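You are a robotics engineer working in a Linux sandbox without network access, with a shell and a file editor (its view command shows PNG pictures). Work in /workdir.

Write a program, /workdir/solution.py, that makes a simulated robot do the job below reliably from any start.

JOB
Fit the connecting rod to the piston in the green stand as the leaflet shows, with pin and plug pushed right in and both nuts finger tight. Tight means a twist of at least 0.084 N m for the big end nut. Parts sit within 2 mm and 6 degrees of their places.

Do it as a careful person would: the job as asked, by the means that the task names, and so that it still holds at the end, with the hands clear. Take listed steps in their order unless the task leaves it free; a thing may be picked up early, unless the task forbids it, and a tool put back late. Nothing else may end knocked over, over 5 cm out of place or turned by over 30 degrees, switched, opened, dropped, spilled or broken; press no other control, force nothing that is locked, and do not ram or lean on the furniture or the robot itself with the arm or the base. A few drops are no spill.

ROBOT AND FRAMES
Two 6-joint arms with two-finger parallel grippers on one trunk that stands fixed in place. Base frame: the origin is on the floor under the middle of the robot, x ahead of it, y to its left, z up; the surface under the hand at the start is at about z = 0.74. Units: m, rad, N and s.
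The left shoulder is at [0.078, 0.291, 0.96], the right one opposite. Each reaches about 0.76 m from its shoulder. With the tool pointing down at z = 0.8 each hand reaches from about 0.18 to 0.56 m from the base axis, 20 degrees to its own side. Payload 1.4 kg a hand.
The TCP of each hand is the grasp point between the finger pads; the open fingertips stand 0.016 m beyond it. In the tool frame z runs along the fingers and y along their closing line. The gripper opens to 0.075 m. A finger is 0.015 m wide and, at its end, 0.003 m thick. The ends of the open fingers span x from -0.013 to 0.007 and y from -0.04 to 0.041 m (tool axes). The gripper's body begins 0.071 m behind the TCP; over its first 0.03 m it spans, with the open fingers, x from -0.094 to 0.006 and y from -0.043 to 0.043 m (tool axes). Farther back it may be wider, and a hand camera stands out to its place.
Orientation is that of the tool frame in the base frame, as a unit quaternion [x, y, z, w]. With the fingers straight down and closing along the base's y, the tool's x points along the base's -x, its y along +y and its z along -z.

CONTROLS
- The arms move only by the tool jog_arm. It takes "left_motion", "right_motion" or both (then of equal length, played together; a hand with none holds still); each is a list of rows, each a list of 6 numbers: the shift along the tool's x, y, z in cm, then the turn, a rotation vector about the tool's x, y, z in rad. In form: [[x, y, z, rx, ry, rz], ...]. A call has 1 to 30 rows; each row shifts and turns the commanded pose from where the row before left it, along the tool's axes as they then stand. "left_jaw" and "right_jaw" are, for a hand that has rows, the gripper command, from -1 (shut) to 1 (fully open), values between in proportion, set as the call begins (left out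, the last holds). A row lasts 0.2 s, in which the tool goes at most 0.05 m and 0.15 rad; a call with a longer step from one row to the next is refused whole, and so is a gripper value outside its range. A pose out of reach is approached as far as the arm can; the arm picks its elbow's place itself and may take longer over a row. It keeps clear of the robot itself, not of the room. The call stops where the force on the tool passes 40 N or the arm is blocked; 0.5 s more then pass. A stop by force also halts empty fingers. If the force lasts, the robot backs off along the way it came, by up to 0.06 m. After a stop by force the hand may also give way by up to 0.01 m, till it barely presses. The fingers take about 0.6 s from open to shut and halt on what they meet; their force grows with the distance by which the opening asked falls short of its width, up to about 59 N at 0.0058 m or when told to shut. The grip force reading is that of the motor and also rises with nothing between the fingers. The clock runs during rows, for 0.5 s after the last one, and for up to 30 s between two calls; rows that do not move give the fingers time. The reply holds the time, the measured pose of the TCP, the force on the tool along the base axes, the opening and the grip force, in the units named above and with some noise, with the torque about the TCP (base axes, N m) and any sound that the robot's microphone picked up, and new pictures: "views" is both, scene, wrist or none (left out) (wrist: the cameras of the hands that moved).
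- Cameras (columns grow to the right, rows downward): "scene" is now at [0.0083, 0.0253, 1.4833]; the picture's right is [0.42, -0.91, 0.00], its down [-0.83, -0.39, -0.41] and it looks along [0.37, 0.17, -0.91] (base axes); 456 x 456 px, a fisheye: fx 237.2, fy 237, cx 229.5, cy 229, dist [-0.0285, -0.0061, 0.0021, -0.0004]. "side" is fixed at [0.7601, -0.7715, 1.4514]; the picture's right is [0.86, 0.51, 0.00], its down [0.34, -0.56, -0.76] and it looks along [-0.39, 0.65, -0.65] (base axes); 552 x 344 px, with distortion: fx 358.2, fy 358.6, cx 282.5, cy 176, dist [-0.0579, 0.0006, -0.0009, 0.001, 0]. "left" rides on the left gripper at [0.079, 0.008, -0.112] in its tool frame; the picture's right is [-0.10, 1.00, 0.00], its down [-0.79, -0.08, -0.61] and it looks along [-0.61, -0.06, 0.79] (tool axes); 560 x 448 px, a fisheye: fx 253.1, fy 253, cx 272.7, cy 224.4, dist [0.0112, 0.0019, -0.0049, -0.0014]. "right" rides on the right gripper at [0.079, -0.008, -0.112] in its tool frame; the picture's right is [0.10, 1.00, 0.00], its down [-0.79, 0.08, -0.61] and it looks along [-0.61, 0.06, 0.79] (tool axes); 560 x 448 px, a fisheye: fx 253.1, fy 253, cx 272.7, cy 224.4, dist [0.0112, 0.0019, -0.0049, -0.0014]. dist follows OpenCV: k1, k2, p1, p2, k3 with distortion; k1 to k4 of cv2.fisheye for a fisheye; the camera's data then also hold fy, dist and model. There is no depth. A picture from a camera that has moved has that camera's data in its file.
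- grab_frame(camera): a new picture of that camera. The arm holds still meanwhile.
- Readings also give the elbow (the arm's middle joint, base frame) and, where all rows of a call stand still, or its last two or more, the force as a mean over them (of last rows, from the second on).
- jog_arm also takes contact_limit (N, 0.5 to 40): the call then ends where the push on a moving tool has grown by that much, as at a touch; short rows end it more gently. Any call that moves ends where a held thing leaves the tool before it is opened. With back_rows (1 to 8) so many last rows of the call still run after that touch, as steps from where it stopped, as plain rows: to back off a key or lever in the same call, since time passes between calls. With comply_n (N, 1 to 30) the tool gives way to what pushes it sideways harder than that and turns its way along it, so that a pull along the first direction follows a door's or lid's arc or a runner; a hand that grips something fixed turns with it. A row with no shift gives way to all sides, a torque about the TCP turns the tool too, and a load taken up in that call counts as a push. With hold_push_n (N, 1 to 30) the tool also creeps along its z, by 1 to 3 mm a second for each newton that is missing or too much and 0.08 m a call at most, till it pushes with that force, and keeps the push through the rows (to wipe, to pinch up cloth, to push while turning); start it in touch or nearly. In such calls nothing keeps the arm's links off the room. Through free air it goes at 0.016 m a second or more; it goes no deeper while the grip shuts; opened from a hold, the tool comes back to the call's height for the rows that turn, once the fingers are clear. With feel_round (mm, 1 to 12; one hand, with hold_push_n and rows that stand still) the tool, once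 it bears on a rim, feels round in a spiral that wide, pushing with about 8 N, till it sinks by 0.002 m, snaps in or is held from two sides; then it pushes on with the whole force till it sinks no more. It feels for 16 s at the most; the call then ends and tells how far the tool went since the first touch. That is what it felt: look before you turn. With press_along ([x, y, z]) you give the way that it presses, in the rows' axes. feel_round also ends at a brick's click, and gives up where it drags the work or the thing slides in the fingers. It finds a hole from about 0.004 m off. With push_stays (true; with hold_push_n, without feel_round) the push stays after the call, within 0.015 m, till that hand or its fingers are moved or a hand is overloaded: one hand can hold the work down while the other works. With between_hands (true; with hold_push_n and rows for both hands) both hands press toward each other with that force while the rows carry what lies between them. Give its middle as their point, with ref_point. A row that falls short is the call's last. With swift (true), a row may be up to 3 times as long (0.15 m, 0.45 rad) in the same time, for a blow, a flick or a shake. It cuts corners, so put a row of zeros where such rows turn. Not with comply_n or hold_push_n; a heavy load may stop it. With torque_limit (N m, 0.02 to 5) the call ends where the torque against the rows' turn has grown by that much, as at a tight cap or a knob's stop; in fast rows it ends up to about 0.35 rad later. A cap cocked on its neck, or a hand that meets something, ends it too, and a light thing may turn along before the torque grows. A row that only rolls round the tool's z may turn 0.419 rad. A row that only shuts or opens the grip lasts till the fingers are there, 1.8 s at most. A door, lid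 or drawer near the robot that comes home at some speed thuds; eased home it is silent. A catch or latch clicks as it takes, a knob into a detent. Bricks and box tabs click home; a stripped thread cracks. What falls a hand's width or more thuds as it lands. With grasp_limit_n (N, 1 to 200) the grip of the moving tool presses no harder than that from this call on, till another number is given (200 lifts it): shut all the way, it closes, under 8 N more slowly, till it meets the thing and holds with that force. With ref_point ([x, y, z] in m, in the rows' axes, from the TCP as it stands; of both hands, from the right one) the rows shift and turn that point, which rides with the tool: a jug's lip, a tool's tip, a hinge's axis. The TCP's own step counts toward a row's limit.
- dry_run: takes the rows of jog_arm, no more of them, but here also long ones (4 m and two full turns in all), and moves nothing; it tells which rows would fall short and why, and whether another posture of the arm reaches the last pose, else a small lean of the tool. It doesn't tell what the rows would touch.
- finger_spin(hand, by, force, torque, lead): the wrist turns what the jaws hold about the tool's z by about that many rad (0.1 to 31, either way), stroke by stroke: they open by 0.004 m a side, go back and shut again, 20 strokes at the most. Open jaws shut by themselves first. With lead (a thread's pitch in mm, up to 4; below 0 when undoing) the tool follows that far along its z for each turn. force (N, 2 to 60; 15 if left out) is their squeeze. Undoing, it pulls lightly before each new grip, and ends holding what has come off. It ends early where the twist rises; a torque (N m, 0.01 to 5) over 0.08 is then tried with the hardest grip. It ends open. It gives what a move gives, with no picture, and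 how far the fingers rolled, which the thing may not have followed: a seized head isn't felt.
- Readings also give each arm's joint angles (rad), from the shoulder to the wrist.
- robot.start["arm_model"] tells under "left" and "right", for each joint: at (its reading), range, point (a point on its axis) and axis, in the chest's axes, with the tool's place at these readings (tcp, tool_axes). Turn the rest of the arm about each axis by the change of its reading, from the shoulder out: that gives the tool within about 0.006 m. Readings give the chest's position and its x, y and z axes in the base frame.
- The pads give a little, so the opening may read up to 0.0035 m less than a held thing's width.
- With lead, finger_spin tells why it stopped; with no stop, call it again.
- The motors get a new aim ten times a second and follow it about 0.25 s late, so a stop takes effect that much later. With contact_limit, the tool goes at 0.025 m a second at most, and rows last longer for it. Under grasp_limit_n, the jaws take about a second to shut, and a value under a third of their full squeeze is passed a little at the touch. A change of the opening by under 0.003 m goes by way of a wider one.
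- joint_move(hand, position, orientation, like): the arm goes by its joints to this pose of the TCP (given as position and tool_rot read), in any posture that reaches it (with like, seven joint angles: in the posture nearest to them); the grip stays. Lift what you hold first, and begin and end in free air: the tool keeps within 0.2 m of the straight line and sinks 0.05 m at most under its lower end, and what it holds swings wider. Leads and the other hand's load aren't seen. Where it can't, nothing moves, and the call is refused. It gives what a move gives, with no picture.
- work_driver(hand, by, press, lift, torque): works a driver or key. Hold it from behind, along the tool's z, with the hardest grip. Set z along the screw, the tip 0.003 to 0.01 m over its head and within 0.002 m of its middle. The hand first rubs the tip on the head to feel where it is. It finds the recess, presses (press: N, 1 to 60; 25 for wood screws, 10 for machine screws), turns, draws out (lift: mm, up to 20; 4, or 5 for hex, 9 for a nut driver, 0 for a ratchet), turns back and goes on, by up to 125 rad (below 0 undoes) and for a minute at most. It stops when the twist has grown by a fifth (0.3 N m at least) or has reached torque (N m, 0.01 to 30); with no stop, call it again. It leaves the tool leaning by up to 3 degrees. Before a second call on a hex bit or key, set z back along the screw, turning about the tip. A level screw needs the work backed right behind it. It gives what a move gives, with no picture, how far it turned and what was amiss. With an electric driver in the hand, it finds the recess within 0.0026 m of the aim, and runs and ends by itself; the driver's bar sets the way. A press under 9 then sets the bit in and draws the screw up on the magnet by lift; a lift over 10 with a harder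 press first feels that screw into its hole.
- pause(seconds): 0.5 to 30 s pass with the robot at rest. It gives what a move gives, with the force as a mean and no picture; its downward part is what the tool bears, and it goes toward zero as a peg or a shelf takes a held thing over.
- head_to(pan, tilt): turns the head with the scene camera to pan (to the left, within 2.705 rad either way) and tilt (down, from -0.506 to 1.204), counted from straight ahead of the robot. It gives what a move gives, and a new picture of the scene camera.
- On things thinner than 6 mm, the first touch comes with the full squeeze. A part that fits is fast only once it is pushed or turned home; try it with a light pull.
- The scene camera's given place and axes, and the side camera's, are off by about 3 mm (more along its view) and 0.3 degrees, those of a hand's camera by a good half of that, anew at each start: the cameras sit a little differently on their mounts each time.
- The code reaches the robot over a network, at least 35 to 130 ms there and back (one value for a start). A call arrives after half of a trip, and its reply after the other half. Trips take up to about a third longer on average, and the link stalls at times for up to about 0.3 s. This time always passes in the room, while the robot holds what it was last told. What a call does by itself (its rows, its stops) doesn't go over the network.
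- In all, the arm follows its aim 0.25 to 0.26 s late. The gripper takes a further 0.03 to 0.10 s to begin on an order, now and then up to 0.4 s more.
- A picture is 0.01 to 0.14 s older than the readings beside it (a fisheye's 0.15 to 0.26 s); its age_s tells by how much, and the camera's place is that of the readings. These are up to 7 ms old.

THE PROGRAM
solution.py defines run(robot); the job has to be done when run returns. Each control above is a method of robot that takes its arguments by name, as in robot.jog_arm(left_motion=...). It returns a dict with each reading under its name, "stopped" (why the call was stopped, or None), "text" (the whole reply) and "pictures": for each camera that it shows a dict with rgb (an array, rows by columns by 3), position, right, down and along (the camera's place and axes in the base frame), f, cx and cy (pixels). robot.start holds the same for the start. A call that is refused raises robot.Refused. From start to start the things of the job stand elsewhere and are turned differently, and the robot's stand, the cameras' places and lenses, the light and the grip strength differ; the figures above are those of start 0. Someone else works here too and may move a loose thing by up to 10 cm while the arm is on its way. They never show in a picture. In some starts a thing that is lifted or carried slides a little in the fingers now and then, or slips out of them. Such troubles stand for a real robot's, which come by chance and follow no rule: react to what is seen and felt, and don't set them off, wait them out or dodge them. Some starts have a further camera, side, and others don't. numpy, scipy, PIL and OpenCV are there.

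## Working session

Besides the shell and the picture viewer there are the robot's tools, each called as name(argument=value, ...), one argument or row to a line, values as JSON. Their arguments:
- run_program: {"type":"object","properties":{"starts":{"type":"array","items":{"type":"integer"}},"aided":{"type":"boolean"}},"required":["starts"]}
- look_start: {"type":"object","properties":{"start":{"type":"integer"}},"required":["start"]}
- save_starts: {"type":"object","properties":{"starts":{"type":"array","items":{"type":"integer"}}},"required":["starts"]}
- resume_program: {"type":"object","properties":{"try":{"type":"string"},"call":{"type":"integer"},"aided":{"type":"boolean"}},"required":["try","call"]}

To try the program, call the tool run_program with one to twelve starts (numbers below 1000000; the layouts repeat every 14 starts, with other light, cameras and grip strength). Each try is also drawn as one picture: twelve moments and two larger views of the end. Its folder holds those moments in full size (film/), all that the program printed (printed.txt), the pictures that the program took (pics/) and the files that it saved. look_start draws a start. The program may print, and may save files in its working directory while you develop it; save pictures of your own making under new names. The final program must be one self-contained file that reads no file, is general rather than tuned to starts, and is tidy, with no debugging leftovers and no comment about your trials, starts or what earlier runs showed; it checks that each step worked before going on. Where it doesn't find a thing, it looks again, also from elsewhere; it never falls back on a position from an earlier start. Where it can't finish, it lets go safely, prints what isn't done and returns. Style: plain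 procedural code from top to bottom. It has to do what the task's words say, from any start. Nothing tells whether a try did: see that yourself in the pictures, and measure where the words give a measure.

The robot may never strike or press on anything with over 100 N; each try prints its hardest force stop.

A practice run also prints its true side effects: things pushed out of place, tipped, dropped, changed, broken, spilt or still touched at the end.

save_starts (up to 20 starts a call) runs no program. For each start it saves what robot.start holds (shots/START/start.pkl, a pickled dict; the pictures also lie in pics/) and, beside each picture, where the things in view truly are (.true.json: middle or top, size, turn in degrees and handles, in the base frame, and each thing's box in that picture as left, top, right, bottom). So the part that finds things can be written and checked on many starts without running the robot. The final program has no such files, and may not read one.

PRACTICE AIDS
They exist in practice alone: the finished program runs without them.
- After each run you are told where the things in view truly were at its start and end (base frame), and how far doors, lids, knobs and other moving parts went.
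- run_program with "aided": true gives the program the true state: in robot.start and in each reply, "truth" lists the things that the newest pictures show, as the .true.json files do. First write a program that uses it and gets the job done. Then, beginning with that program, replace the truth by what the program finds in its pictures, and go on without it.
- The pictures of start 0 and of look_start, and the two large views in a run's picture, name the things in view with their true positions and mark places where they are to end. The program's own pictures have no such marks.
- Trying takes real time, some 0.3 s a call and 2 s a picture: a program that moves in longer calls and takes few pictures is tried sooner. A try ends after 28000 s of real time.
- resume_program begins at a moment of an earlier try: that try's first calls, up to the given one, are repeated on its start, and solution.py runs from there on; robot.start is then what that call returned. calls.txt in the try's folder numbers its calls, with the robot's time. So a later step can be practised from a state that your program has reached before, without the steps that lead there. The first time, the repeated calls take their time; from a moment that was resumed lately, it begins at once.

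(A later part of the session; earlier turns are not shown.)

```bash
cd /workdir && cat src/50_arm.py src/55_belief.py
```

```text
# ---------------------------------------------------------------- the arms' geometry

# What an arm's joint angles may be off by, as usual value and spread: per joint a part that wanders as it turns,
# an offset, a scale and an offset that shows only in its play; then a nudge of the hand and one of the whole arm.
ERROR_MEAN = np.r_[np.zeros(13), 2, 2.5, np.zeros(21)] * 1e-3
ERROR_SPREAD = np.r_[0.5, 0.4, 0.6, 1, 1, 1, 20, 20, 20, 35, 35, 45, [2] * 6, [0.7] * 6,
                     [1.5] * 3, [4] * 3, [7] * 3, [20] * 3] * 1e-3

# Per joint: N m for each rad that the motor trails its command, rad of flex for each N m, rad of play, rad by which
# it comes to rest to either side of its aim, and rad by which it sinks during a long move.
STIFFNESS = np.array([80, 80, 80, 10, 10, 10])
FLEX = np.array([1.3, 0.9, 0.5, 4, 3, 2]) * 1e-3
PLAY = np.array([2.4, 2.4, 2.4, 3, 2.8, 1.6]) * 1e-3
JITTER = np.array([4, 3, 5, 4, 3, 4]) * 1e-3
SAG = np.array([0, 3, 3, 0, 0, 0]) * 1e-3
MOTORS = [0, 1, 3, 4, 5, 6]
WEIGHT = dict(rod=3.0, cap=1.4)


def make_arm(start, hand):
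    """Link lengths and joint limits, with the joints counted alike on both arms."""
    model = start["arm_model"][hand]
    point = np.array(model["point"])[MOTORS] + start["chest position"]
    axis = np.array(model["axis"])[MOTORS]
    tool = pose(square(np.array(model["tool_axes"]).T), np.add(model["tcp"], start["chest position"]))
    wrist = point[4] + axis[4] * ((point[5] - point[4]) @ axis[4])
    arm = dict(hand=hand, base=np.r_[point[0, :2], point[1, 2]], wrist=apply(inv(tool), wrist),
               links=[norm((point[1] - point[0])[:2]), norm(point[2] - point[1]), norm(point[3] - point[2]),
                      norm(wrist - point[3])], limits=np.zeros((6, 2)))
    q = ideal_joints(arm, tool)[0]
    sense = np.sign((skeleton(arm, q)[2] * axis).sum(1))
    room = np.array(model["range"])[MOTORS] - np.array(model["at"])[MOTORS, None]
    arm["limits"] = np.sort(q[:, None] + sense[:, None] * room, axis=1)
    arm["limits"][2, 0] = 0.2
    arm.update(q=q, sense=sense, zeros=[], error=ERROR_MEAN.copy(), friction=np.zeros((2, 6)), holds=None,
               command=read_pose(start, hand))
    return arm


def skeleton(arm, q):
    """Tool poses as read, joint places and joint axes, for joint angles of any leading shape."""
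    q = np.asarray(q)[..., None]
    out = np.cos(q[..., 0, :]) * EX + np.sin(q[..., 0, :]) * EY
    side = np.cross(EZ, out)
    places = [arm["base"] + 0 * out, arm["base"] + arm["links"][0] * out]
    for i in (1, 2, 3):
        pitch = q[..., 1:i + 1, :].sum(-2)
        link = np.sin(pitch) * out + np.cos(pitch) * EZ
        places.append(places[-1] + arm["links"][i] * link)
    under = np.cross(side, link)
    z = np.cos(q[..., 4, :]) * link - np.sin(q[..., 4, :]) * side
    x = np.cos(q[..., 5, :]) * under + np.sin(q[..., 5, :]) * np.cross(z, under)
    R = np.stack([x, np.cross(z, x), z], -1)
    return (pose(R, places[-1] - R @ arm["wrist"]), np.stack(places + places[-1:], -2),
            np.stack([EZ + 0 * out, side, side, side, under, z], -2))


def ideal_joints(arm, T):
    """Joint angles for tool poses as read, and the angle to spare at the nearest limit (below 0: out of reach)."""
    inset, upper, fore, last = arm["links"]
    wrist = T[..., :3, 3] + T[..., :3, :3] @ arm["wrist"] - arm["base"]
    out = unit(wrist * [1, 1, 0])
    side = np.cross(EZ, out)
    x, z = T[..., :3, 0], T[..., :3, 2]
    swing = np.arcsin(np.clip(-(z * side).sum(-1), -1, 1))
    pitch = np.pi - np.arctan2((z * out).sum(-1), -z[..., 2])
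    under = np.cos(pitch)[..., None] * out - np.sin(pitch)[..., None] * EZ
    roll = np.arctan2((x * np.cross(z, under)).sum(-1), (x * under).sum(-1))
    r = norm(wrist[..., :2]) - inset - last * np.sin(pitch)
    h = wrist[..., 2] - last * np.cos(pitch)
    stretch = (r * r + h * h - upper ** 2 - fore ** 2) / (2 * upper * fore)
    elbow = np.arccos(np.clip(stretch, -1, 1))
    lift = np.arctan2(r, h) - np.arctan2(fore * np.sin(elbow), upper + fore * np.cos(elbow))
    q = np.stack([np.arctan2(out[..., 1], out[..., 0]), lift, elbow, pitch - lift - elbow, swing, roll], -1)
    return q, np.minimum(q - arm["limits"][:, 0], arm["limits"][:, 1] - q).min(-1)


def statics(arm, q):
    """The tool's pose as read, how each joint nudges it, and the torque of the arm's weight on each joint."""
    T, places, axes = skeleton(arm, q)
    rates = np.concatenate([np.cross(axes, T[..., None, :3, 3] - places), axes], -1).swapaxes(-1, -2)
    grip = T[..., None, :3, :] @ [-0.04, 0, -0.08, 1]
    centres = np.concatenate([(places[..., :5, :] + places[..., 1:, :]) / 2, grip], -2)
    borne = np.triu(np.ones((6, 6))) * [0, 14.7, 9.8, 4.4, 3.4, 5.9]
    moment = borne @ centres - borne.sum(1)[:, None] * places
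    return T, rates, (np.cross(moment, -EZ) * axes).sum(-1)


def error_rates(arm, q):
    """The ideal tool pose, and how each of the arm's errors nudges the true one away from it."""
    T, rates, _ = statics(arm, q)
    factors = [np.ones(6), np.ones(6), q - [0, 0.8, 1.2, 0.5, 0, 0], arm["slack"]]
    return T, np.concatenate([*(rates * f[..., None, :] for f in factors), both(T[..., :3, :3]),
                              carried(T[..., :3, 3] - arm["base"])], -1)


def tool_at(arm, q=None):
    """The true pose of the tool, now or at other joint angles."""
    T, rates = error_rates(arm, arm["q"] if q is None else q)
    return nudge(T, rates @ arm["error"])


def joints_for(arm, T):
    """The joint angles at which the tool truly has these poses, and the angle to spare."""
    q, spare = ideal_joints(arm, T)
    for _ in range(3):
        q, spare = ideal_joints(arm, nudge(T, -error_rates(arm, q)[1] @ arm["error"]))
    return q, spare


def windup(arm, q, lag):
    """How far motors that trail their commands by a lag run ahead of their joints, and how slack their gears are."""
    torque = STIFFNESS * lag - 1.3 * statics(arm, q)[2]
    taken = np.tanh(torque / 0.2)
    return FLEX * torque + PLAY * taken, 1 - taken ** 2


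def command_for(arm, q, way, torque=0.0):
    """The tool pose to command for joint angles, allowing for the friction of each joint's way, load and torque."""
    _, rates, weight = statics(arm, q)
    band = np.array([5, 6, 10, 10, 9.5, 10.5]) + np.array([0, 1.8, 0.9, 6.4, 10, 0]) * np.abs(weight)
    band = band + np.where(way > 0, *arm["friction"])
    torque = torque + WEIGHT.get(arm["holds"], 0) * rates[..., 2, :]
    lag = (band * way + [0, -1.5, -2.5, 0, 0, 0]) * 1e-3 + (torque + 0.12 * np.abs(torque) * way) / STIFFNESS
    return skeleton(arm, np.clip(q + lag + windup(arm, q, lag)[0], *(arm["limits"] + [0.01, -0.01]).T))[0]


# ---------------------------------------------------------------- what is known, and how well
# One covariance covers the errors of both arms and a nudge of every thing. The stand sets the frame.

THINGS = ("stand", "piston", "rod", "pin", "plug", "shell", "cap", "nut 1", "nut 2", "block")


class Unfinished(Exception):
    """A step did not work."""


class Slipped(Unfinished):
    """A thing fell out of the fingers."""


def slot(name):
    """Where an arm or a thing sits in the covariance."""
    n = len(ERROR_MEAN)
    if name in HANDS:
        return slice(n * HANDS.index(name), n * HANDS.index(name) + n)
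    return slice(2 * n + 6 * THINGS.index(name), 2 * n + 6 * THINGS.index(name) + 6)


def kind(name):
    return name.split()[0]


def read_pose(reply, hand):
    return pose(Rotation.from_quat(reply[hand + "_tool_rot"]).as_matrix(), reply[hand + "_position"])


def wander(job, arm, kept):
    """Of each joint's wandering error, keep this share and let the rest be unknown again."""
    at = slot(arm["hand"]).start + np.arange(6)
    arm["error"][:6] *= kept
    job["cov"][at] *= kept[:, None]
    job["cov"][:, at] *= kept
    job["cov"][at, at] += (1 - kept ** 2) * ERROR_SPREAD[:6] ** 2


def motor_angles(arm, reply):
    """The motors' angles from their own readings and from the tool's, which are rounded in different ways."""
    by_tool = ideal_joints(arm, read_pose(reply, arm["hand"]))[0]
    direct = arm["sense"] * np.array(reply[arm["hand"] + "_joint angles"])[MOTORS]
    if not arm["zeros"] or np.abs(by_tool - arm["q"]).max() > 0.05:
        arm["zeros"].append(by_tool - direct)
    rates = statics(arm, by_tool)[1] * np.repeat([4, 0.6], 3)[:, None]
    return by_tool + np.linalg.solve(rates.T @ rates + np.eye(6), direct + np.mean(arm["zeros"], 0) - by_tool)


def take_readings(job, reply):
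    for hand in HANDS:
        arm = job[hand]
        arm["read"], arm["gap"] = read_pose(reply, hand), reply[hand + "_finger_gap"] / MM
        motors = motor_angles(arm, reply)
        arm["lag"] = ideal_joints(arm, arm["command"])[0] - motors
        ahead, arm["slack"] = windup(arm, motors, arm["lag"])
        turned = motors - ahead - arm["q"]
        turned[0] *= np.clip((turned[0] / 0.004) ** 2, 0.25, 1)  # the first joint rests in its play and reads unsteadily
        wander(job, arm, np.exp(-np.abs(turned) / 0.15))
        arm["q"] = arm["q"] + turned


def make_job(robot):
    variance = np.r_[ERROR_SPREAD, ERROR_SPREAD, np.zeros(6 * len(THINGS))] ** 2
    job = dict(robot=robot, cov=np.diag(variance), at={}, furniture=[], fitted=[], fallen=[], racked=["pin", "plug"],
               random=np.random.default_rng(0))
    for hand in HANDS:
        job[hand] = make_arm(robot.start, hand)
        job[hand]["mount"] = inv(read_pose(robot.start, hand)) @ stated_pose(robot.start["pictures"][hand])
    take_readings(job, robot.start)
    return job


def holder(job, name):
    return next((job[hand] for hand in HANDS if job[hand]["holds"] == name), None)


def where(job, name):
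    arm = holder(job, name)
    return tool_at(arm) @ arm["grip"] if arm else job["at"][name]


def believe(job, name, T, covariance):
    """Start afresh with a thing that no hand holds."""
    job["at"][name] = T
    job["cov"][slot(name)] = job["cov"][:, slot(name)] = 0
    job["cov"][slot(name), slot(name)] = covariance


def others(job, name):
    """The meshes of the known things that may hide this one."""
    return [placed(MESH[kind(other)], where(job, other)) for other in job["at"] if other != name]


def look(job, arm):
    """A new picture from a hand's camera."""
    picture = job["robot"].grab_frame(camera=arm["hand"])["pictures"][arm["hand"]]
    view = make_view(picture, tool_at(arm) @ arm["mount"])
    view["arm"] = arm
    return aimed(job, view)


def aimed(job, view):
    """The view with its camera and the hands in it where they are now believed to be."""
    view["T"] = tool_at(view["arm"]) @ view["arm"]["mount"]
    view["masks"] = [placed(hand_mesh(job[hand]["gap"] + more), tool_at(job[hand]) @ shift(x, 0, 1))
                     for hand in HANDS for more, x in ((-2, -1), (2, 1))]
    return view


def sight(job, view, name, least=0.5):
    """Fit a resting thing in a hand's picture and, if it matches, learn from that about it and the arm."""
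    arm, guess, solid = aimed(job, view)["arm"], job["at"][name], MESH[kind(name)]
    T, rates = error_rates(arm, arm["q"])
    carry = carried(guess[:3, 3] - T[:3, 3])
    H = np.zeros((6, len(job["cov"])))
    H[:, slot(name)], H[:, slot(arm["hand"])] = np.eye(6), -carry @ rates
    depth = np.r_[guess[:3, 3] - view["T"][:3, 3], 0, 0, 0] * (0 if name == "stand" else 0.01)
    before = H @ job["cov"] @ H.T + spread(0.2, 0.06, carry) + np.outer(depth, depth)
    found, information, score = search(view, solid, guess, before, others(job, name))
    if score < 0.62:
        begin = search(view, solid, guess, before + spread(2.5, 0.3, carry), others(job, name))[0]
        again = fit([view], solid, guess, before, others(job, name), (2.5, 2, 2), begin)
        found, information, score = max((found, information, score), again, key=lambda f: f[2])
    if score >= least:
        after = np.linalg.inv(np.linalg.inv(before) + information)
        gain = job["cov"] @ H.T @ np.linalg.inv(before)
        step = gain @ between(guess, found)
        job["cov"] -= gain @ (before - after) @ gain.T
        for hand in HANDS:
            job[hand]["error"] += step[slot(hand)]
        for other in job["at"]:
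            job["at"][other] = nudge(job["at"][other], step[slot(other)])
    return score >= least


def sight_held(job, view, covariance):
    """Fit the held thing in its own hand's picture; the covariance is in the thing's axes."""
    arm = aimed(job, view)["arm"]
    name = arm["holds"]
    guess = where(job, name)
    axes = both(guess[:3, :3])
    found, _, score = search(view, MESH[kind(name)], guess, axes @ covariance @ axes.T, others(job, name))
    if score >= 0.4:
        arm["grip"] = inv(tool_at(arm)) @ found
    return score >= 0.4
```

```bash
cd /workdir && cat src/60_motion.py src/70_find.py
```

```text
# ---------------------------------------------------------------- keeping clear

# Balls (x, y, z, radius) that fill a hand's camera, its bracket, the motor and the fingers' rail, in the tool's frame.
BODY_BALLS = np.array([(84, 0, -119, 21)] + [(x, 0, -116, 8) for x in (0, 20, 40, 60)]
                      + [(-44, 0, z, 34) for z in (-100, -130, -160)]
                      + [(x, y, -78, 16) for x in (-82, -57, -32, -6) for y in (-32, 0, 32)]) * MM


def finger_balls(gap):
    rows = ((12, 1.8, -7), (4, 2, -13), (-5, 2.5, -20), (-15, 3, -27), (-29, 6, -36), (-44, 9, -46), (-60, 11, -76))
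    return np.array([(x, side * (gap / 2 + r), z, r) for z, r, back in rows for side in (1, -1)
                     for x in np.linspace(back + r, 7 - r, 2 + -back // 18)]) * MM


def box_balls(name):
    """Balls that fill a thing's boxes, in its own frame."""
    balls = []
    for low, high in np.array(BOXES[kind(name)], float):
        r = (high - low).min() / 2
        rows = [np.linspace(a + r, b - r, int(np.ceil((b - a) / r / 1.2 - 0.7))) for a, b in zip(low, high)]
        balls += [(*centre, r) for centre in itertools.product(*rows)]
    return np.array(balls) * MM


def load_balls(arm, gap):
    """The balls of a hand together with what it holds."""
    balls = np.vstack([BODY_BALLS, finger_balls(gap)])
    if not arm["holds"]:
        return balls
    held = box_balls(arm["holds"])
    return np.vstack([balls, np.c_[apply(arm["grip"], held[:, :3]), held[:, 3]]])


def arm_balls(arm, q, balls):
    """Centres and radii of the hand's balls and of balls along the links, at joint readings."""
    T, places = tool_at(arm, q), skeleton(arm, q)[1]
    hand = np.einsum("...ij,nj->...ni", T[..., :3, :3], balls[:, :3]) + T[..., None, :3, 3]
    share = np.linspace(0.2, 1, 5)[:, None]
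    links = [places[..., [i], :] * (1 - share) + places[..., [i + 1], :] * share for i in (1, 2)]
    return np.concatenate([hand, *links, places[..., [4], :]], -2), np.r_[balls[:, 3], [0.05] * 10, 0.042]


def box_room(job, centres, radii, ignore):
    """How far balls keep from the furniture and the things that no hand holds."""
    boxes = job["furniture"] + [(T, box) for name, T in job["at"].items() for box in BOXES[kind(name)]
                                if name not in ignore and not holder(job, name)]
    room = np.ones(centres.shape[:-2])
    for T, (low, high) in boxes:
        outside = np.abs(apply(inv(T), centres) - np.add(low, high) / 2 * MM) - np.subtract(high, low) / 2 * MM
        room = np.minimum(room, (norm(np.maximum(outside, 0)) + np.minimum(outside.max(-1), 0) - radii).min(-1))
    return room


def clearance(job, arm, q, balls, ignore=(), other=None):
    """How far the arm keeps from the bench, the things on it and perhaps the other arm, at joint readings."""
    centres, radii = arm_balls(arm, q, balls)
    room = np.minimum((centres[..., 2] - BENCH - radii).min(-1) + ("bench" in ignore),
                      box_room(job, centres, radii, ignore))
    for centre, radius in zip(*arm_balls(other, other["q"], BODY_BALLS)) if other else ():
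        room = np.minimum(room, (norm(centres - centre) - radii - radius - 0.03).min(-1))
    return room


def other_arm(job, arm):
    return job[HANDS[1 - HANDS.index(arm["hand"])]]


def joint_line(a, b, step):
    return np.linspace(a, b, int(np.abs((b - a) * [1.4, 1.4, 1, 1, 1, 0.8]).max() / step) + 2)[1:]


def free_path(job, arm, goal, balls, margin=0.025):
    """Joint rows to the goal that keep a margin, or as much of it as the two ends allow."""
    start, random, other = arm["q"], job["random"], other_arm(job, arm)
    ends = clearance(job, arm, np.array([start, goal]), balls, (), other)
    for attempt in range(200):
        rise, stray = min(0.015 * attempt, 0.2) * random.uniform(0.3, 1, 2), min(0.006 * attempt, 0.35)
        bases = [[(start + goal) / 2], [start, goal], [start], [goal]][attempt % 4] if attempt else []
        vias = [np.clip(q + up * np.array([0, -3.2, 1.6, 1, 0, 0]) + random.normal(0, stray, 6),
                        *(arm["limits"] + [0.1, -0.1]).T) for q, up in zip(bases, rise)]
        legs = list(itertools.pairwise([start, *vias, goal]))
        fine = np.vstack([joint_line(a, b, 0.04) for a, b in legs])
        tips = skeleton(arm, np.vstack([start, fine]))[0][:, :3, 3]
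        gone = np.cumsum(norm(np.diff(tips, axis=0)))
        need = np.minimum(ends[0] + 0.25 * gone, ends[1] + 0.25 * (gone[-1] - gone)) - 0.004
        near_trunk = norm(tips[:, :2]).min() < 0.24
        if not near_trunk and (clearance(job, arm, fine, balls, (), other) >= np.minimum(need, margin)).all():
            return np.vstack([joint_line(a, b, 0.11) for a, b in legs])
    raise Unfinished("no free way for the %s arm" % arm["hand"])


# ---------------------------------------------------------------- moving

def anchor(job, arm, T):
    """Command a pose outright; rows only add to the commanded pose, which so drifts from what it is thought to be."""
    arm["command"] = T
    take_readings(job, job["robot"].joint_move(hand=arm["hand"], position=T[:3, 3].tolist(),
                                               orientation=Rotation.from_matrix(T[:3, :3]).as_quat().tolist()))


def send(job, arm, commands, gap=None, wait=0, rest=0, **options):
    """Play commanded tool poses, with still rows before and after them. False if the arm was stopped."""
    hand, rows = arm["hand"], [[0.0] * 6] * wait
    for goal in commands:
        step = between(arm["command"], goal)
        n = int(max(norm(step[:3]) / 0.048, norm(step[3:]) / 0.145)) + 1
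        for i in range(n):
            R = nudge(arm["command"], step * i / n)[:3, :3]
            rows.append(np.r_[100 * step[:3] @ R / n, step[3:] @ R / n].tolist())
        arm["command"] = goal
    rows += [[0.0] * 6] * rest
    if gap is not None:
        options[hand + "_jaw"] = float(np.clip(gap / 37.5 - 1, -1, 1))
    for first in range(0, len(rows), 30):
        reply = job["robot"].jog_arm(**{hand + "_motion": rows[first:first + 30]}, **options)
        take_readings(job, reply)
        slipped = arm["holds"] and (arm["gap"] < 6 or "left the tool" in str(reply["stopped"]))
        if slipped or reply["stopped"] or "out of reach" in reply["text"]:
            anchor(job, arm, arm["read"])
            if slipped:
                raise Slipped("the %s slipped out of the fingers" % arm["holds"])
            return False
    return True


def ways_along(arm, rows):
    """For each row of joint angles, the way in which each joint has last turned."""
    ways, way, last = [], np.zeros(6), arm["q"]
    for q in rows:
        way, last = np.clip(way + (q - last) / 0.002, -1, 1), q
        ways.append(way)
    return np.array(ways)


def run_joints(job, arm, rows, down=0.0, **options):
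    """Take the joints through these angles, bearing down with so many N, and bring them to rest."""
    ways = ways_along(arm, rows)
    rows, ways = np.vstack([rows, [rows[-1]] * 3]) - SAG, np.vstack([ways, [ways[-1]] * 2, np.zeros(6)])
    torque = -down * statics(arm, rows)[1][:, 2]
    torque[-1] = 0
    return send(job, arm, command_for(arm, rows, ways, torque), **options)


def follow(job, arm, poses, **options):
    """Take the tool through these true poses."""
    rows, spare = joints_for(arm, np.array(poses))
    if spare.min() < -0.12:
        raise Unfinished("the %s arm does not reach" % arm["hand"])
    return run_joints(job, arm, rows, **options)


def line(A, B, mm):
    """Poses from A to B, about so many mm apart."""
    step = between(A, B)
    n = int(max(norm(step[:3]), 0.1 * norm(step[3:])) / (mm * MM)) + 1
    return [nudge(A, step * (i + 1) / n) for i in range(n)]


def travel(job, arm, T, gap=None, exact=False):
    """Go to a true pose by a free way; exact if fine work is to follow."""
    goal, spare = joints_for(arm, T)
    if spare < -0.05:
        raise Unfinished("the %s arm does not reach" % arm["hand"])
    balls = np.vstack([load_balls(arm, arm["gap"])] + ([finger_balls(gap)] if gap else []))
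    for _ in range(3):
        rows = np.vstack([arm["q"], free_path(job, arm, goal, balls)])
        eased = goal + np.outer([0.45, 0.15, 0.04, 0], rows[-2] - goal)
        if run_joints(job, arm, np.vstack([rows[1:-1], eased]), gap=gap):
            return anchor(job, arm, arm["command"]) if exact else None
    raise Unfinished("the %s arm was stopped on its way" % arm["hand"])


def step_joints(job, arm, steps, more=0.0, rest=1, **options):
    """Turn some joints by small angles; the others are left to their friction, which holds them still."""
    way = np.sign(steps)
    return send(job, arm, command_for(arm, arm["q"] + steps + more * way, way), rest=rest, **options)


def relax(job, arm, **options):
    """Let the arm stay where it is without pushing."""
    step_joints(job, arm, np.zeros((1, 6)), **options)


def point_rates(arm, point):
    """How each joint nudges the tool, told about a point of the tool's frame."""
    return carried(tool_at(arm)[:3, :3] @ point) @ statics(arm, arm["q"])[1]


def best_step(rates, error):
    """The turn of the few joints that best takes away a weighted error; each joint that turns adds its jitter."""
    steps = []
    for joints in (list(c) for n in (1, 2, 3) for c in itertools.combinations(range(5), n)):
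        steps.append(np.zeros(6))
        steps[-1][joints] = np.linalg.solve((rates.T @ rates + 400 * np.eye(6))[joints][:, joints], (error @ rates)[joints])
    return min(steps, key=lambda s: norm(error - rates @ s) ** 2 + ((rates * JITTER * (s != 0)) ** 2).sum() / 4 + 400 * s @ s)


def trim(job, arm, point, target, way=-EZ, along=1.2, across=1.0):
    """Bring a point of the tool to a target, to within so many mm along and across a way.

    On the way it learns the joints' friction, unless it fails, since then it may have been in touch."""
    weights = (np.eye(3) / across + np.outer(way, way) * (1 / along - 1 / across)) / MM
    friction = arm["friction"]
    for _ in range(9):
        error = weights @ (target - apply(tool_at(arm), point))
        if norm(error) < 1:
            return True
        step, q = np.clip(best_step(weights @ point_rates(arm, point)[:3], error), -0.05, 0.05), arm["q"]
        step_joints(job, arm, step[None])
        lacking = (step - (arm["q"] - q)) * np.sign(step)
        more = np.clip(600 * lacking, np.where(lacking > 0.6 * np.abs(step), 2.5, -4), 4)
        arm["friction"] = np.clip(arm["friction"] + more * np.array([step > 0, step < 0]), -10, 16)
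    arm["friction"] = friction
    return False


def lower(job, arm, point, mm):
    """Lower a point of the tool by the shoulder alone, which adds no sideways jitter."""
    step = np.eye(6)[1] * -mm * MM / point_rates(arm, point)[2, 1]
    step_joints(job, arm, np.linspace(0, 1, int(abs(mm) / 2.5) + 2)[1:, None] * step)


def bear(job, arm, poses, point, loads, **options):
    """Go through true poses while bearing with a load (force and torque, base axes) at a point of the tool."""
    torque = np.array(loads) @ point_rates(arm, point)
    q = joints_for(arm, np.array(poses))[0]
    return send(job, arm, command_for(arm, q, np.tanh((q - arm["q"] + torque / STIFFNESS) / 0.01), torque), **options)


def set_gap(job, arm, gap, **options):
    """Open or shut the fingers with the arm at rest."""
    relax(job, arm, gap=gap, rest=5, **options)


def rest_pose(arm):
    side = 1 if arm["hand"] == "left" else -1
    return tool_at(arm, np.array([0.95 * side, 0.05, 1.5, 1.35, 0, 0]))


def park(job, arm):
    if norm(between(tool_at(arm), rest_pose(arm))[:3]) > 0.03:
        travel(job, arm, rest_pose(arm))


# ---------------------------------------------------------------- finding things

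def on_bench(mm, degrees):
    """Covariance of a thing that rests on something level."""
    return spread([mm, mm, 0.3], [0.3, 0.3, degrees])


def scene_view(job, pan):
    for hand in HANDS:
        park(job, job[hand])
    job["robot"].head_to(pan=float(pan), tilt=0.9)
    picture = job["robot"].grab_frame(camera="scene")["pictures"]["scene"]
    return make_view(picture, stated_pose(picture))


def bearing(point, origin=np.zeros(3)):
    return np.arctan2(point[1] - origin[1], point[0] - origin[0])


def find_stand(job):
    solid = join(MESH["stand"], MESH["piston"])
    for pan in (0, -0.5, 0.5, -1, 1):
        view = scene_view(job, pan)
        area = (turn(EZ * pan) @ shift(520, 0, BENCH / MM), (0.27, 0.5))
        guesses = [T for _, T in spot(view, "stand", [], area, RESTS["stand"])[:3]]
        T, score = best_fit(view, solid, guesses, spread([12, 12, 0.01], [0.01, 0.01, 6]), [], job["random"], 12)
        if score > 0.55:
            T = T if T[:2, 0] @ T[:2, 3] > 0 else T @ turn(EZ * np.pi)
            believe(job, "stand", T, spread(0, 0))
            believe(job, "piston", T, spread([0.4, 0.4, 0.1], [0.1, 0.1, 2]))
            job["furniture"] = [(T, ((290, -1500, 0), (400, 1500, 600)))]
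            return
    raise Unfinished("the green stand was not found")


def find_leaflet(job):
    """The leaflet stands close to the work, so the arms must know where."""
    stand = job["at"]["stand"]
    for aside in (-0.1, 0.2, -0.4):
        view = scene_view(job, bearing(stand[:3, 3]) + aside)
        facing = [(pose(stand[:3, :3]) @ turn(-EZ * 30 * DEG), 70)]
        guesses = [T for _, T in spot(view, "leaflet", others(job, None), (stand @ shift(600), (0.5, 1.0)), facing)]
        T, score = best_fit(view, MESH["leaflet"], guesses, spread([25, 25, 0.01], [0.01, 0.01, 6]),
                            others(job, None), job["random"], 40)
        if score > 0.5:
            job["leaflet"] = placed(MESH["leaflet"], T)
            job["furniture"] += [(T @ LEAFLET_LEAN, ((-3, -215, 0), (20, 215, 305))),
                                 (T, ((0, -215, 0), (195, 215, 8)))]
            return
    raise Unfinished("the leaflet was not found")


def work_area(job):
    return job["at"]["stand"] @ shift(-70), (0.29, 0.5)


def rests(job, name):
    """The ways in which a thing may be resting."""
    return RESTS[kind(name)] if name in job["fallen"] else RESTS[kind(name)][:1]


def survey(job, names):
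    """Look over the bench with the head's camera and note where these loose things lie now."""
    stand = job["at"]["stand"]
    view = scene_view(job, bearing(stand[:3, 3]) + job["random"].uniform(-0.15, 0.15))
    known = [job["leaflet"]] + [placed(MESH[kind(n)], T) for n, T in job["at"].items() if n not in names]
    for name in sorted(names, key=lambda n: ["block", "rod", "shell", "cap", "pin", "plug", "nut"].index(kind(n))):
        sort = kind(name)
        found = [T for score, T in spot(view, sort, known, work_area(job), rests(job, name)) if score > SPOTTED[sort]]
        same = [T for T in found if name in job["at"] and norm(middle(name, T) - middle(name, job["at"][name])) < 0.014]
        if found and not same:
            believe(job, name, fit([view], MESH[sort], found[0], on_bench(6, 8), known, (3, 2, 2))[0], on_bench(5, 15))
        log('survey', name, len(found), len(same), job['at'][name][:3, 3] * 1e3 if name in job['at'] else None)
        if name in job["at"]:
            known.append(placed(MESH[sort], job["at"][name]))
        known += [placed(MESH[sort], T) for T in same[:1]]


def middle(name, T):
    edges = MESH[kind(name)]["edge"]
    return apply(T, (edges.min((0, 1)) + edges.max((0, 1))) / 2)


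def viewpoint(job, arm, point, direction, distance, name=None, margin=0.025):
    """A free tool pose whose camera sees a point from about this direction and distance, and how far off that is."""
    random, n = job["random"], 1500
    R = tool_axes((bearing(point, arm["base"]) + random.uniform(-1.5, 1.5, n))[:, None],
                  random.uniform(-0.3, 1.3, (n, 1)), random.normal(0, 0.25, (n, 1)))
    sight_line = R @ rot(-EY * 18 * DEG) @ EZ
    away = distance * np.exp(np.abs(random.normal(0, 0.3, n)))
    eye = point - sight_line * away[:, None]
    T = pose(R, eye - R @ arm["mount"][:3, 3])
    q, spare = joints_for(arm, T)
    cost = norm(sight_line - unit(direction)) + 1.5 * np.log(away / distance) + 0.1 * norm(q[:, 4:])
    best = [i for i in np.argsort(cost) if spare[i] > 0.1][:200]
    hiding = join(job["leaflet"], placed(join(MESH["stand"], MESH["piston"]), job["at"]["stand"]))
    for i, room in zip(best, clearance(job, arm, q[best], load_balls(arm, 75))):
        if room > margin and (name == "stand" or not hidden(eye[i], point + 0.004 * np.eye(3), hiding).any()):
            return T[i], cost[i]
    return None, np.inf


def calibrate(job, arm):
    """Learn where the camera sits from the fingers in its picture, and the arm's errors from views of the stand."""
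    views = []
    for gap in (40, 75):
        set_gap(job, arm, gap)
        views.append((dict(look(job, arm), T=arm["mount"], masks=[], only=BLACK), arm["gap"]))
    doubt = spread([1.5, 1.5, 3], 0.17, carried(-arm["mount"][:3, 3]) @ both(arm["mount"][:3, :3]))
    for view, gap in views:
        fingers, _, score = fit([view], hand_mesh(gap), np.eye(4), doubt, reaches=(10, 7, 5, 3, 2, 2))
        log('mount', gap, fingers[:3, 3] * 1e3, score)
    arm["mount"] = inv(fingers) @ arm["mount"]
    stand, seen = job["at"]["stand"], 0
    centre = apply(stand, [0, 0, 0.075])
    for aside, down, distance in ((0, 45, 0.28), (25, 30, 0.22), (-30, 50, 0.22), (-25, 15, 0.21), (30, 55, 0.2),
                                  (35, 15, 0.2), (0, 65, 0.22), (0, 20, 0.19)):
        heading = (bearing(centre, arm["base"]) + bearing(stand[:3, 0])) / 2 + aside * DEG
        T, _ = viewpoint(job, arm, centre, rot(EZ * heading) @ rot(EY * down * DEG) @ EX, distance, "stand",
                         0.025 if seen else 0.05)
        if T is not None:
            travel(job, arm, T)
            seen += sight(job, look(job, arm), "stand")
    arm["ready"] = seen >= 4


def recognise(job, view, name, reach):
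    """Find a loose thing anew in a hand's picture, within a reach of where it was believed to be."""
    sort, known = kind(name), others(job, name) + [job["leaflet"]]
    area = (pose(p=[*middle(name, job["at"][name])[:2], BENCH]), (reach, reach))
    guesses = [turn(EZ * yaw * DEG, middle(name, T)) @ T for score, T in spot(view, sort, known, area, rests(job, name))[:2]
               for yaw in ((0, -20, 20, 45, 70, 90, 110, 135) if sort in ("shell", "nut") else (0,)) if score > 0.2]
    T, score = best_fit(view, MESH[sort], guesses, spread([3, 3, 1.5], [0.01, 0.01, 8]), known, job["random"],
                        3 * bool(guesses))
    log('recognise', name, len(guesses), score)
    if score < 0.45:
        return False
    rest = max(RESTS[sort], key=lambda entry: entry[0][2, :3] @ T[2, :3])[0]
    T[:3, 3] = on_level(view, project(view, T[:3, 3]), BENCH + rest[2, 3])
    if sort in ("block", "pin") and T[:3, 0] @ job["at"]["stand"][:3, 0] < 0:
        T = T @ HALF_TURN
    believe(job, name, T, on_bench(2, 3) + spread(0, [3, 0, 0], both(T[:3, :3])) * (sort == "shell"))
    return sight(job, view, name)


def close_view(job, name, attempt, arms=None):
    """A picture of a thing from above; each further attempt is from elsewhere."""
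    point = middle(name, job["at"][name])
    direction = -EZ + 0.7 * bool(attempt) * rot(EZ * 2.1 * attempt) @ EX
    distance = (0.21 if name in ("rod", "block") else 0.17) + 0.02 * attempt
    choices = [(*viewpoint(job, arm, point, direction, distance, name), arm) for arm in arms or ready_arms(job)]
    T, _, arm = min(choices, key=lambda choice: choice[1])
    if T is None:
        raise Unfinished("no hand gets a view of the " + name)
    travel(job, use(job, arm), T, gap=75)
    return look(job, arm)


def ready_arms(job):
    return [job[hand] for hand in HANDS if job[hand]["ready"]]


def use(job, arm):
    """Clear the other arm out of this one's way."""
    park(job, other_arm(job, arm))
    return arm


def loose(job):
    """The things that lie free on the bench itself."""
    return [name for name in THINGS[2:] if name not in job["fitted"] + job["racked"]]


def locate(job, name):
    """Find a loose thing exactly."""
    for attempt in range(6):
        if attempt:
            survey(job, loose(job))
        if name in job["racked"]:
            view = close_view(job, "block", attempt) if "block" in job["at"] else None
            if view and recognise(job, view, "block", 0.16):
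                for part, place in (("pin", shift(0, 49.3, 17.7)), ("plug", shift(1.3, 4.2, 17.7))):
                    if part in job["racked"]:
                        believe(job, part, job["at"]["block"] @ place, spread([1.5, 1.5, 0.5], [0.5, 0.5, 1]))
                if sight(job, view, name):
                    return
                if attempt:
                    job["racked"].remove(name)
        elif name in job["at"] and recognise(job, close_view(job, name, attempt), name, 0.16 if name == "rod" else 0.07):
            return
    raise Unfinished("the %s was not found" % name)
```

```bash
cd /workdir && cat src/80_pick.py
```

```text
# ---------------------------------------------------------------- picking things up

TIP = np.array([0, 0, 13.8]) * MM
SEAT = {"rod": shift(z=BORE_Z), "pin": shift(z=BORE_Z), "plug": shift(-17.5, 0, BORE_Z), "shell": shift(z=JOINT_Z),
        "cap": shift(z=JOINT_Z), "nut 1": shift(0, STUD_Y, CAP_TOP), "nut 2": shift(0, -STUD_Y, CAP_TOP)}
STANDOFF = dict(rod=shift(-40, 0, 47), pin=shift(-66), plug=shift(-42), shell=shift(z=72), cap=shift(z=60),
                nut=shift(z=34))

# How each thing is held for fitting: the fingertips' place in its frame, the width between them, the leans allowed.
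FITTING_GRASP = dict(rod=((2.2, 0, 48), 17, (70, 66, 73)), pin=((-11, 0, -1.5), 15.8, (45, 48, 42)),
                     plug=((-11, 0, -1.5), 16.3, (45, 48, 42)), shell=((-9.8, 0, -4), 40, (46, 50, 42, 38)),
                     cap=((3, 0, 8.5), 66, (45, 50, 40, 35)), nut=((4.5, 0, 8), 13, (48, 51, 44, 40, 35)))

# Where each thing can be pinched just to move it: a point in its frame, the closing line, the width, and a cost.
PINCHES = dict(rod=[((0, 0, 62), EY, 18, 0)] + [((0, 0, 0), rot(EX * a * DEG) @ EY, 24, 1.5) for a in (-40, 40)],
               cap=[((0, 0, 11), EY, 66, 0), ((0, 0, 15), EX, 25, 0)], pin=[((0, 0, 0), EY, 16, 0)],
               shell=[((-10, 0, -4), EY, 40, 0.3), ((10, 0, -4), EY, 40, 0.3), ((0, 0, -14), EX, 25, 0)],
               plug=[((-6.5, 0, 0), rot(EX * a * DEG) @ EY, 16, 0) for a in range(0, 180, 15)],
               nut=[((0, 0, 6.3), line, 14, 0) for line in [EZ] + [rot(EZ * a * DEG) @ EY for a in range(0, 180, 10)]])


def grasp_pose(tip, lean):
    """A tool pose that heads along x, from the fingertips' place (mm) and the lean (degrees)."""
    R = tool_axes(0, lean * DEG)
    return pose(R, np.array(tip) * MM - R @ TIP)


def likenesses(name):
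    """The turns after which a thing is the same as before, or becomes so when it is gripped."""
    if kind(name) == "nut":
        return [turn(EZ * yaw * DEG) for yaw in range(0, 360, 15) if yaw % 60 != 30]
    return [shift()] if name == "plug" else [shift(), HALF_TURN]


def seat(job, name, arm=None):
    """Where a part belongs, going by the part that carries it. A nut faces the arm that brings it."""
    carrier = "stand" if name == "rod" else "piston" if name in ("pin", "plug") else "rod"
    T = job["at"][carrier] @ inv(SEAT.get(carrier, shift())) @ SEAT[name]
    arm = arm or holder(job, name)
    if kind(name) == "nut" and arm:
        return T @ turn(EZ * (bearing(T[:3, 3], arm["base"]) - bearing(T[:3, 0])))
    return T


def fitting_grasps(job, name):
    """The grasps in which a thing can be fitted. 'tool' is the tool's pose in the frame of a likeness of it."""
    tip, width, leans = FITTING_GRASP[kind(name)]
    grasps = []
    for arm, (rank, lean) in itertools.product(ready_arms(job), enumerate(leans)):
        G = grasp_pose(tip, lean)
        q, spare = joints_for(arm, seat(job, name, arm) @ np.array([STANDOFF[kind(name)] @ G, G]))
        if spare.min() > 0.08 and clearance(job, arm, q, BODY_BALLS, [name]).min() > 0.003:
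            cost = 0.15 * rank + 0.1 / spare.min()
            grasps += [dict(arm=arm, like=S, tool=G, width=width, cost=cost + 0.3 * abs(np.sin(3 * bearing(S[:3, 0]))))
                       for S in likenesses(name)]
    return grasps


def pinch_grasps(job, name, leans, tilts):
    """Grasps that are good enough to move a resting thing, for pairs of a lean and a tilt to the side."""
    T, grasps = job["at"][name], []
    floor = BENCH + (10 if name in job["racked"] else 2) * MM
    for (point, closing, width, cost), back in itertools.product(PINCHES[kind(name)], (-1, 1)):
        if abs(T[2, :3] @ closing) < 0.1:
            tilt = tilts * 14 / width
            R = rot(EZ * (bearing(T[:3, :3] @ closing) + back * np.pi / 2)) @ rot(EX * tilt[:, None]) @ tool_axes(0, leans[:, None])
            tips = apply(T, np.array(point) * MM) + 3 * MM * R[..., 2]
            lowest = tips[:, 2] - np.abs(R[:, 2]) @ [6.5, opening(width) / 2, 1.5] * MM
            tools = inv(T) @ pose(R, tips + np.maximum(floor - lowest, 0)[:, None] * EZ - R @ TIP)
            grasps += [dict(arm=arm, like=shift(), tool=G, width=width, cost=cost + more, end=T)
                       for arm in ready_arms(job) for G, more in zip(tools, 0.3 * np.abs(leans) + 6 * tilts ** 2)]
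    return grasps


def tips_needed(name, T):
    """By how many quarter turns a resting thing has to be tipped before it can be taken for fitting."""
    up = T[2, :3]
    return round(dict(rod=0, pin=abs(up[0]), plug=abs(up[0]), nut=1 - abs(up[2])).get(kind(name), 1 - up[2]))


def tipping_grasps(job, name):
    """Grasps in which a thing can be swung about the closing line, so that it falls on a better side when let go."""
    T, grasps = job["at"][name], []
    for lean in np.array([48, 40, -30, -38]) * DEG:
        for plan in pinch_grasps(job, name, np.array([lean]), np.zeros(1)):
            tool = T @ plan["tool"]
            end = turn(tool[:3, 1] * np.sign(lean) * 78 * DEG, apply(tool, TIP)) @ T
            if tips_needed(name, end) < tips_needed(name, T):
                grasps.append(dict(plan, end=end))
    return grasps


def opening(width):
    return min(width + 16, 75)


def strain(job, name, arm, width, tools):
    """How awkward it is for an arm to grasp a thing at these tool poses and lift it; infinite where it cannot."""
    q, spare = joints_for(arm, np.array([tools, shift(z=25) @ tools]))
    cost, reached = np.full(len(tools), np.inf), spare.min(0) > 0.05
    q, spare = q[:, reached], spare.min(0)[reached]
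    support = ["bench", "block"] if name in job["racked"] else ["bench"]
    room = np.minimum(clearance(job, arm, q, BODY_BALLS, [name]) - 0.002,
                      clearance(job, arm, q, finger_balls(opening(width)), [name] + support)).min(0)
    cost[reached] = 0.1 * norm(q[0, :, 4:]) ** 2 + 0.08 / spare + np.where(room > -0.001, 0.005 / (room + 0.003), np.inf)
    return cost


def ranked(job, name, grasps):
    """Those of the grasps that can be made on the thing where it lies, the easiest first."""
    found = []
    for hand, width in sorted({(plan["arm"]["hand"], plan["width"]) for plan in grasps}):
        group = [plan for plan in grasps if plan["arm"] is job[hand] and plan["width"] == width]
        tools = job["at"][name] @ np.array([plan["like"] @ plan["tool"] for plan in group])
        found += [dict(plan, cost=plan["cost"] + more)
                  for plan, more in zip(group, strain(job, name, job[hand], width, tools)) if more < np.inf]
    return sorted(found, key=lambda plan: plan["cost"])


def handier_place(job, name, grasps, wanted):
    """One of the grasps, with a 'goal' for the tool that sets the thing down where a wanted grasp can be made."""
    T, random, n = job["at"][name], job["random"], 1200
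    centre, balls = middle(name, T) * [1, 1, 0], box_balls(name)
    spots = apply(job["at"]["stand"], random.uniform([-0.28, -0.33, 0], [-0.05, 0.33, 0], (n, 3))) * [1, 1, 0]
    yaws = random.uniform(-np.pi, np.pi, n)
    moves = pose(rot(EZ * yaws[:, None]), spots) @ pose(p=-centre)
    room = box_room(job, (moves @ T @ pose(p=balls[:, None, :3]))[..., :3, 3].swapaxes(0, 1), balls[:, 3], [name])
    free = (room > 0.025) & (spots[:, 0] > 0.3)
    moves, cost = moves[free], (norm(spots - centre) + 0.1 * np.abs(yaws))[free] + 0.01 / room[free]
    wanted = sorted(wanted, key=lambda plan: plan["cost"])[:14]
    if wanted:
        cost += 2 * np.min([plan["cost"] + strain(job, name, plan["arm"], plan["width"], moves @ T @ plan["like"] @ plan["tool"])
                            for plan in wanted], axis=0)
    choices = []
    for plan in grasps:
        if len(choices) < 12 and all(plan["arm"] is not other["arm"] or norm(between(plan["tool"], other["tool"])) > 0.35
                                     for other in choices):
            tool = plan["end"] @ plan["tool"]
            lowest = min(apply(plan["end"], MESH[kind(name)]["edge"])[..., 2].min(),
                         apply(tool, finger_balls(opening(plan["width"]))[:, :3])[:, 2].min() - 4 * MM)
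            goals = moves @ pose(p=(BENCH + MM - lowest) * EZ) @ tool
            total = plan["cost"] + cost + strain(job, name, plan["arm"], plan["width"], goals)
            choices.append(dict(plan, goal=goals[total.argmin()], cost=total.min()))
    return min((plan for plan in choices if plan["cost"] < np.inf), key=lambda plan: plan["cost"], default=None)


def plan_grasp(job, name):
    """A grasp for fitting a thing, or else one with a goal on the bench that brings such a grasp nearer."""
    tipped = tips_needed(name, job["at"][name])
    wanted = tipping_grasps(job, name) if tipped else fitting_grasps(job, name)
    direct = ranked(job, name, wanted)
    plan = None
    if not direct or direct[0]["cost"] > 2:
        n = 2400 // len(PINCHES[kind(name)])
        leans, tilts = job["random"].triangular(-20, 48, 56, n) * DEG, job["random"].triangular(-28, 0, 28, n) * DEG
        shifting = ranked(job, name, pinch_grasps(job, name, leans, tilts))
        if shifting and wanted and (not direct or direct[0]["cost"] > shifting[0]["cost"] + 1):
            plan = handier_place(job, name, shifting, wanted)
    if direct and not plan:
        plan = handier_place(job, name, direct, []) if tipped else direct[0]
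    if not plan:
        raise Unfinished("no hand can take the %s from where it lies to its place" % name)
    log('plan', name, plan['arm']['hand'] + ' %.1f' % plan['cost'], plan.get('goal', [None])[0], direct and direct[0]['cost'])
    return plan


def grasp(job, name, plan):
    """Take a thing and lift it a little. False if it is no longer there or does not sit well in the fingers."""
    arm, G, width, exact = use(job, plan["arm"]), plan["tool"], plan["width"], "goal" not in plan
    job["at"][name] = job["at"][name] @ plan["like"]
    T = job["at"][name] @ G
    over = pose(p=0.05 * T[:3, 2] * [1, 1, 0] + 0.095 * EZ) @ T
    if exact and kind(name) in ("plug", "shell", "nut") and strain(job, name, arm, width, over[None])[0] < 2:
        travel(job, arm, over, gap=opening(width))
        sight(job, look(job, arm), name)
    travel(job, arm, shift(z=25) @ job["at"][name] @ G, gap=opening(width), exact=True)
    if not sight(job, look(job, arm), name):
        return False
    T = job["at"][name] @ G
    follow(job, arm, line(shift(z=25) @ T, T, 4))
    for back in range(4):
        trim(job, arm, TIP, apply(T @ shift(z=-back), TIP), T[:3, 2], *((0.7, 1.3) if exact and name != "rod" else (1.5, 1.5)))
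        set_gap(job, arm, 0, grasp_limit_n=30)
        log('  shut', arm['gap'], (apply(inv(T) @ tool_at(arm), TIP) - TIP) * 1e3)
        if name not in job["racked"] or arm["gap"] < width + 0.5 or back == 3:
            break
        set_gap(job, arm, opening(width))  # the fingers have met the rails that the part lies on
    missed = apply(inv(T) @ tool_at(arm), TIP) - TIP
    arm["holds"], arm["grip"] = name, pose(p=-missed * [1, 0, 1]) @ inv(G)
    follow(job, arm, line(tool_at(arm), shift(z=30) @ T, 5), wait=2)
    log('grasp', name, arm['hand'], arm['gap'], between(inv(G), arm['grip']) * 1e3)
    if abs(arm["gap"] - width + 1) < 4 and (not exact or sight_held(job, look(job, arm), spread(1.5, [3, 5, 3]))):
        if name in job["racked"]:
            job["racked"].remove(name)
        return True
    put_down(job, arm, T)
    return False


def release(job, arm):
    name = arm["holds"]
    T, arm["holds"] = where(job, name), None
    believe(job, name, T, spread(2, 3))
    relax(job, arm)
    set_gap(job, arm, opening(arm["gap"] - 2))


def put_down(job, arm, T):
    """Lower the tool to this pose, let go and rise again."""
    follow(job, arm, line(tool_at(arm), T, 4))
    lower(job, arm, TIP, np.clip((tool_at(arm) - T)[2, 3] / MM + 1, 0, 8))
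    release(job, arm)
    follow(job, arm, line(tool_at(arm), shift(z=30) @ tool_at(arm), 8))


def pick(job, name):
    """Take a thing with a grasp in which it can be fitted, after moving or tipping it if need be."""
    for _ in range(9):
        locate(job, name)
        plan = plan_grasp(job, name)
        if grasp(job, name, plan):
            if "goal" not in plan:
                return plan["arm"]
            travel(job, plan["arm"], shift(z=25) @ plan["goal"])
            put_down(job, plan["arm"], plan["goal"])
    raise Unfinished("the %s could not be picked up" % name)
```

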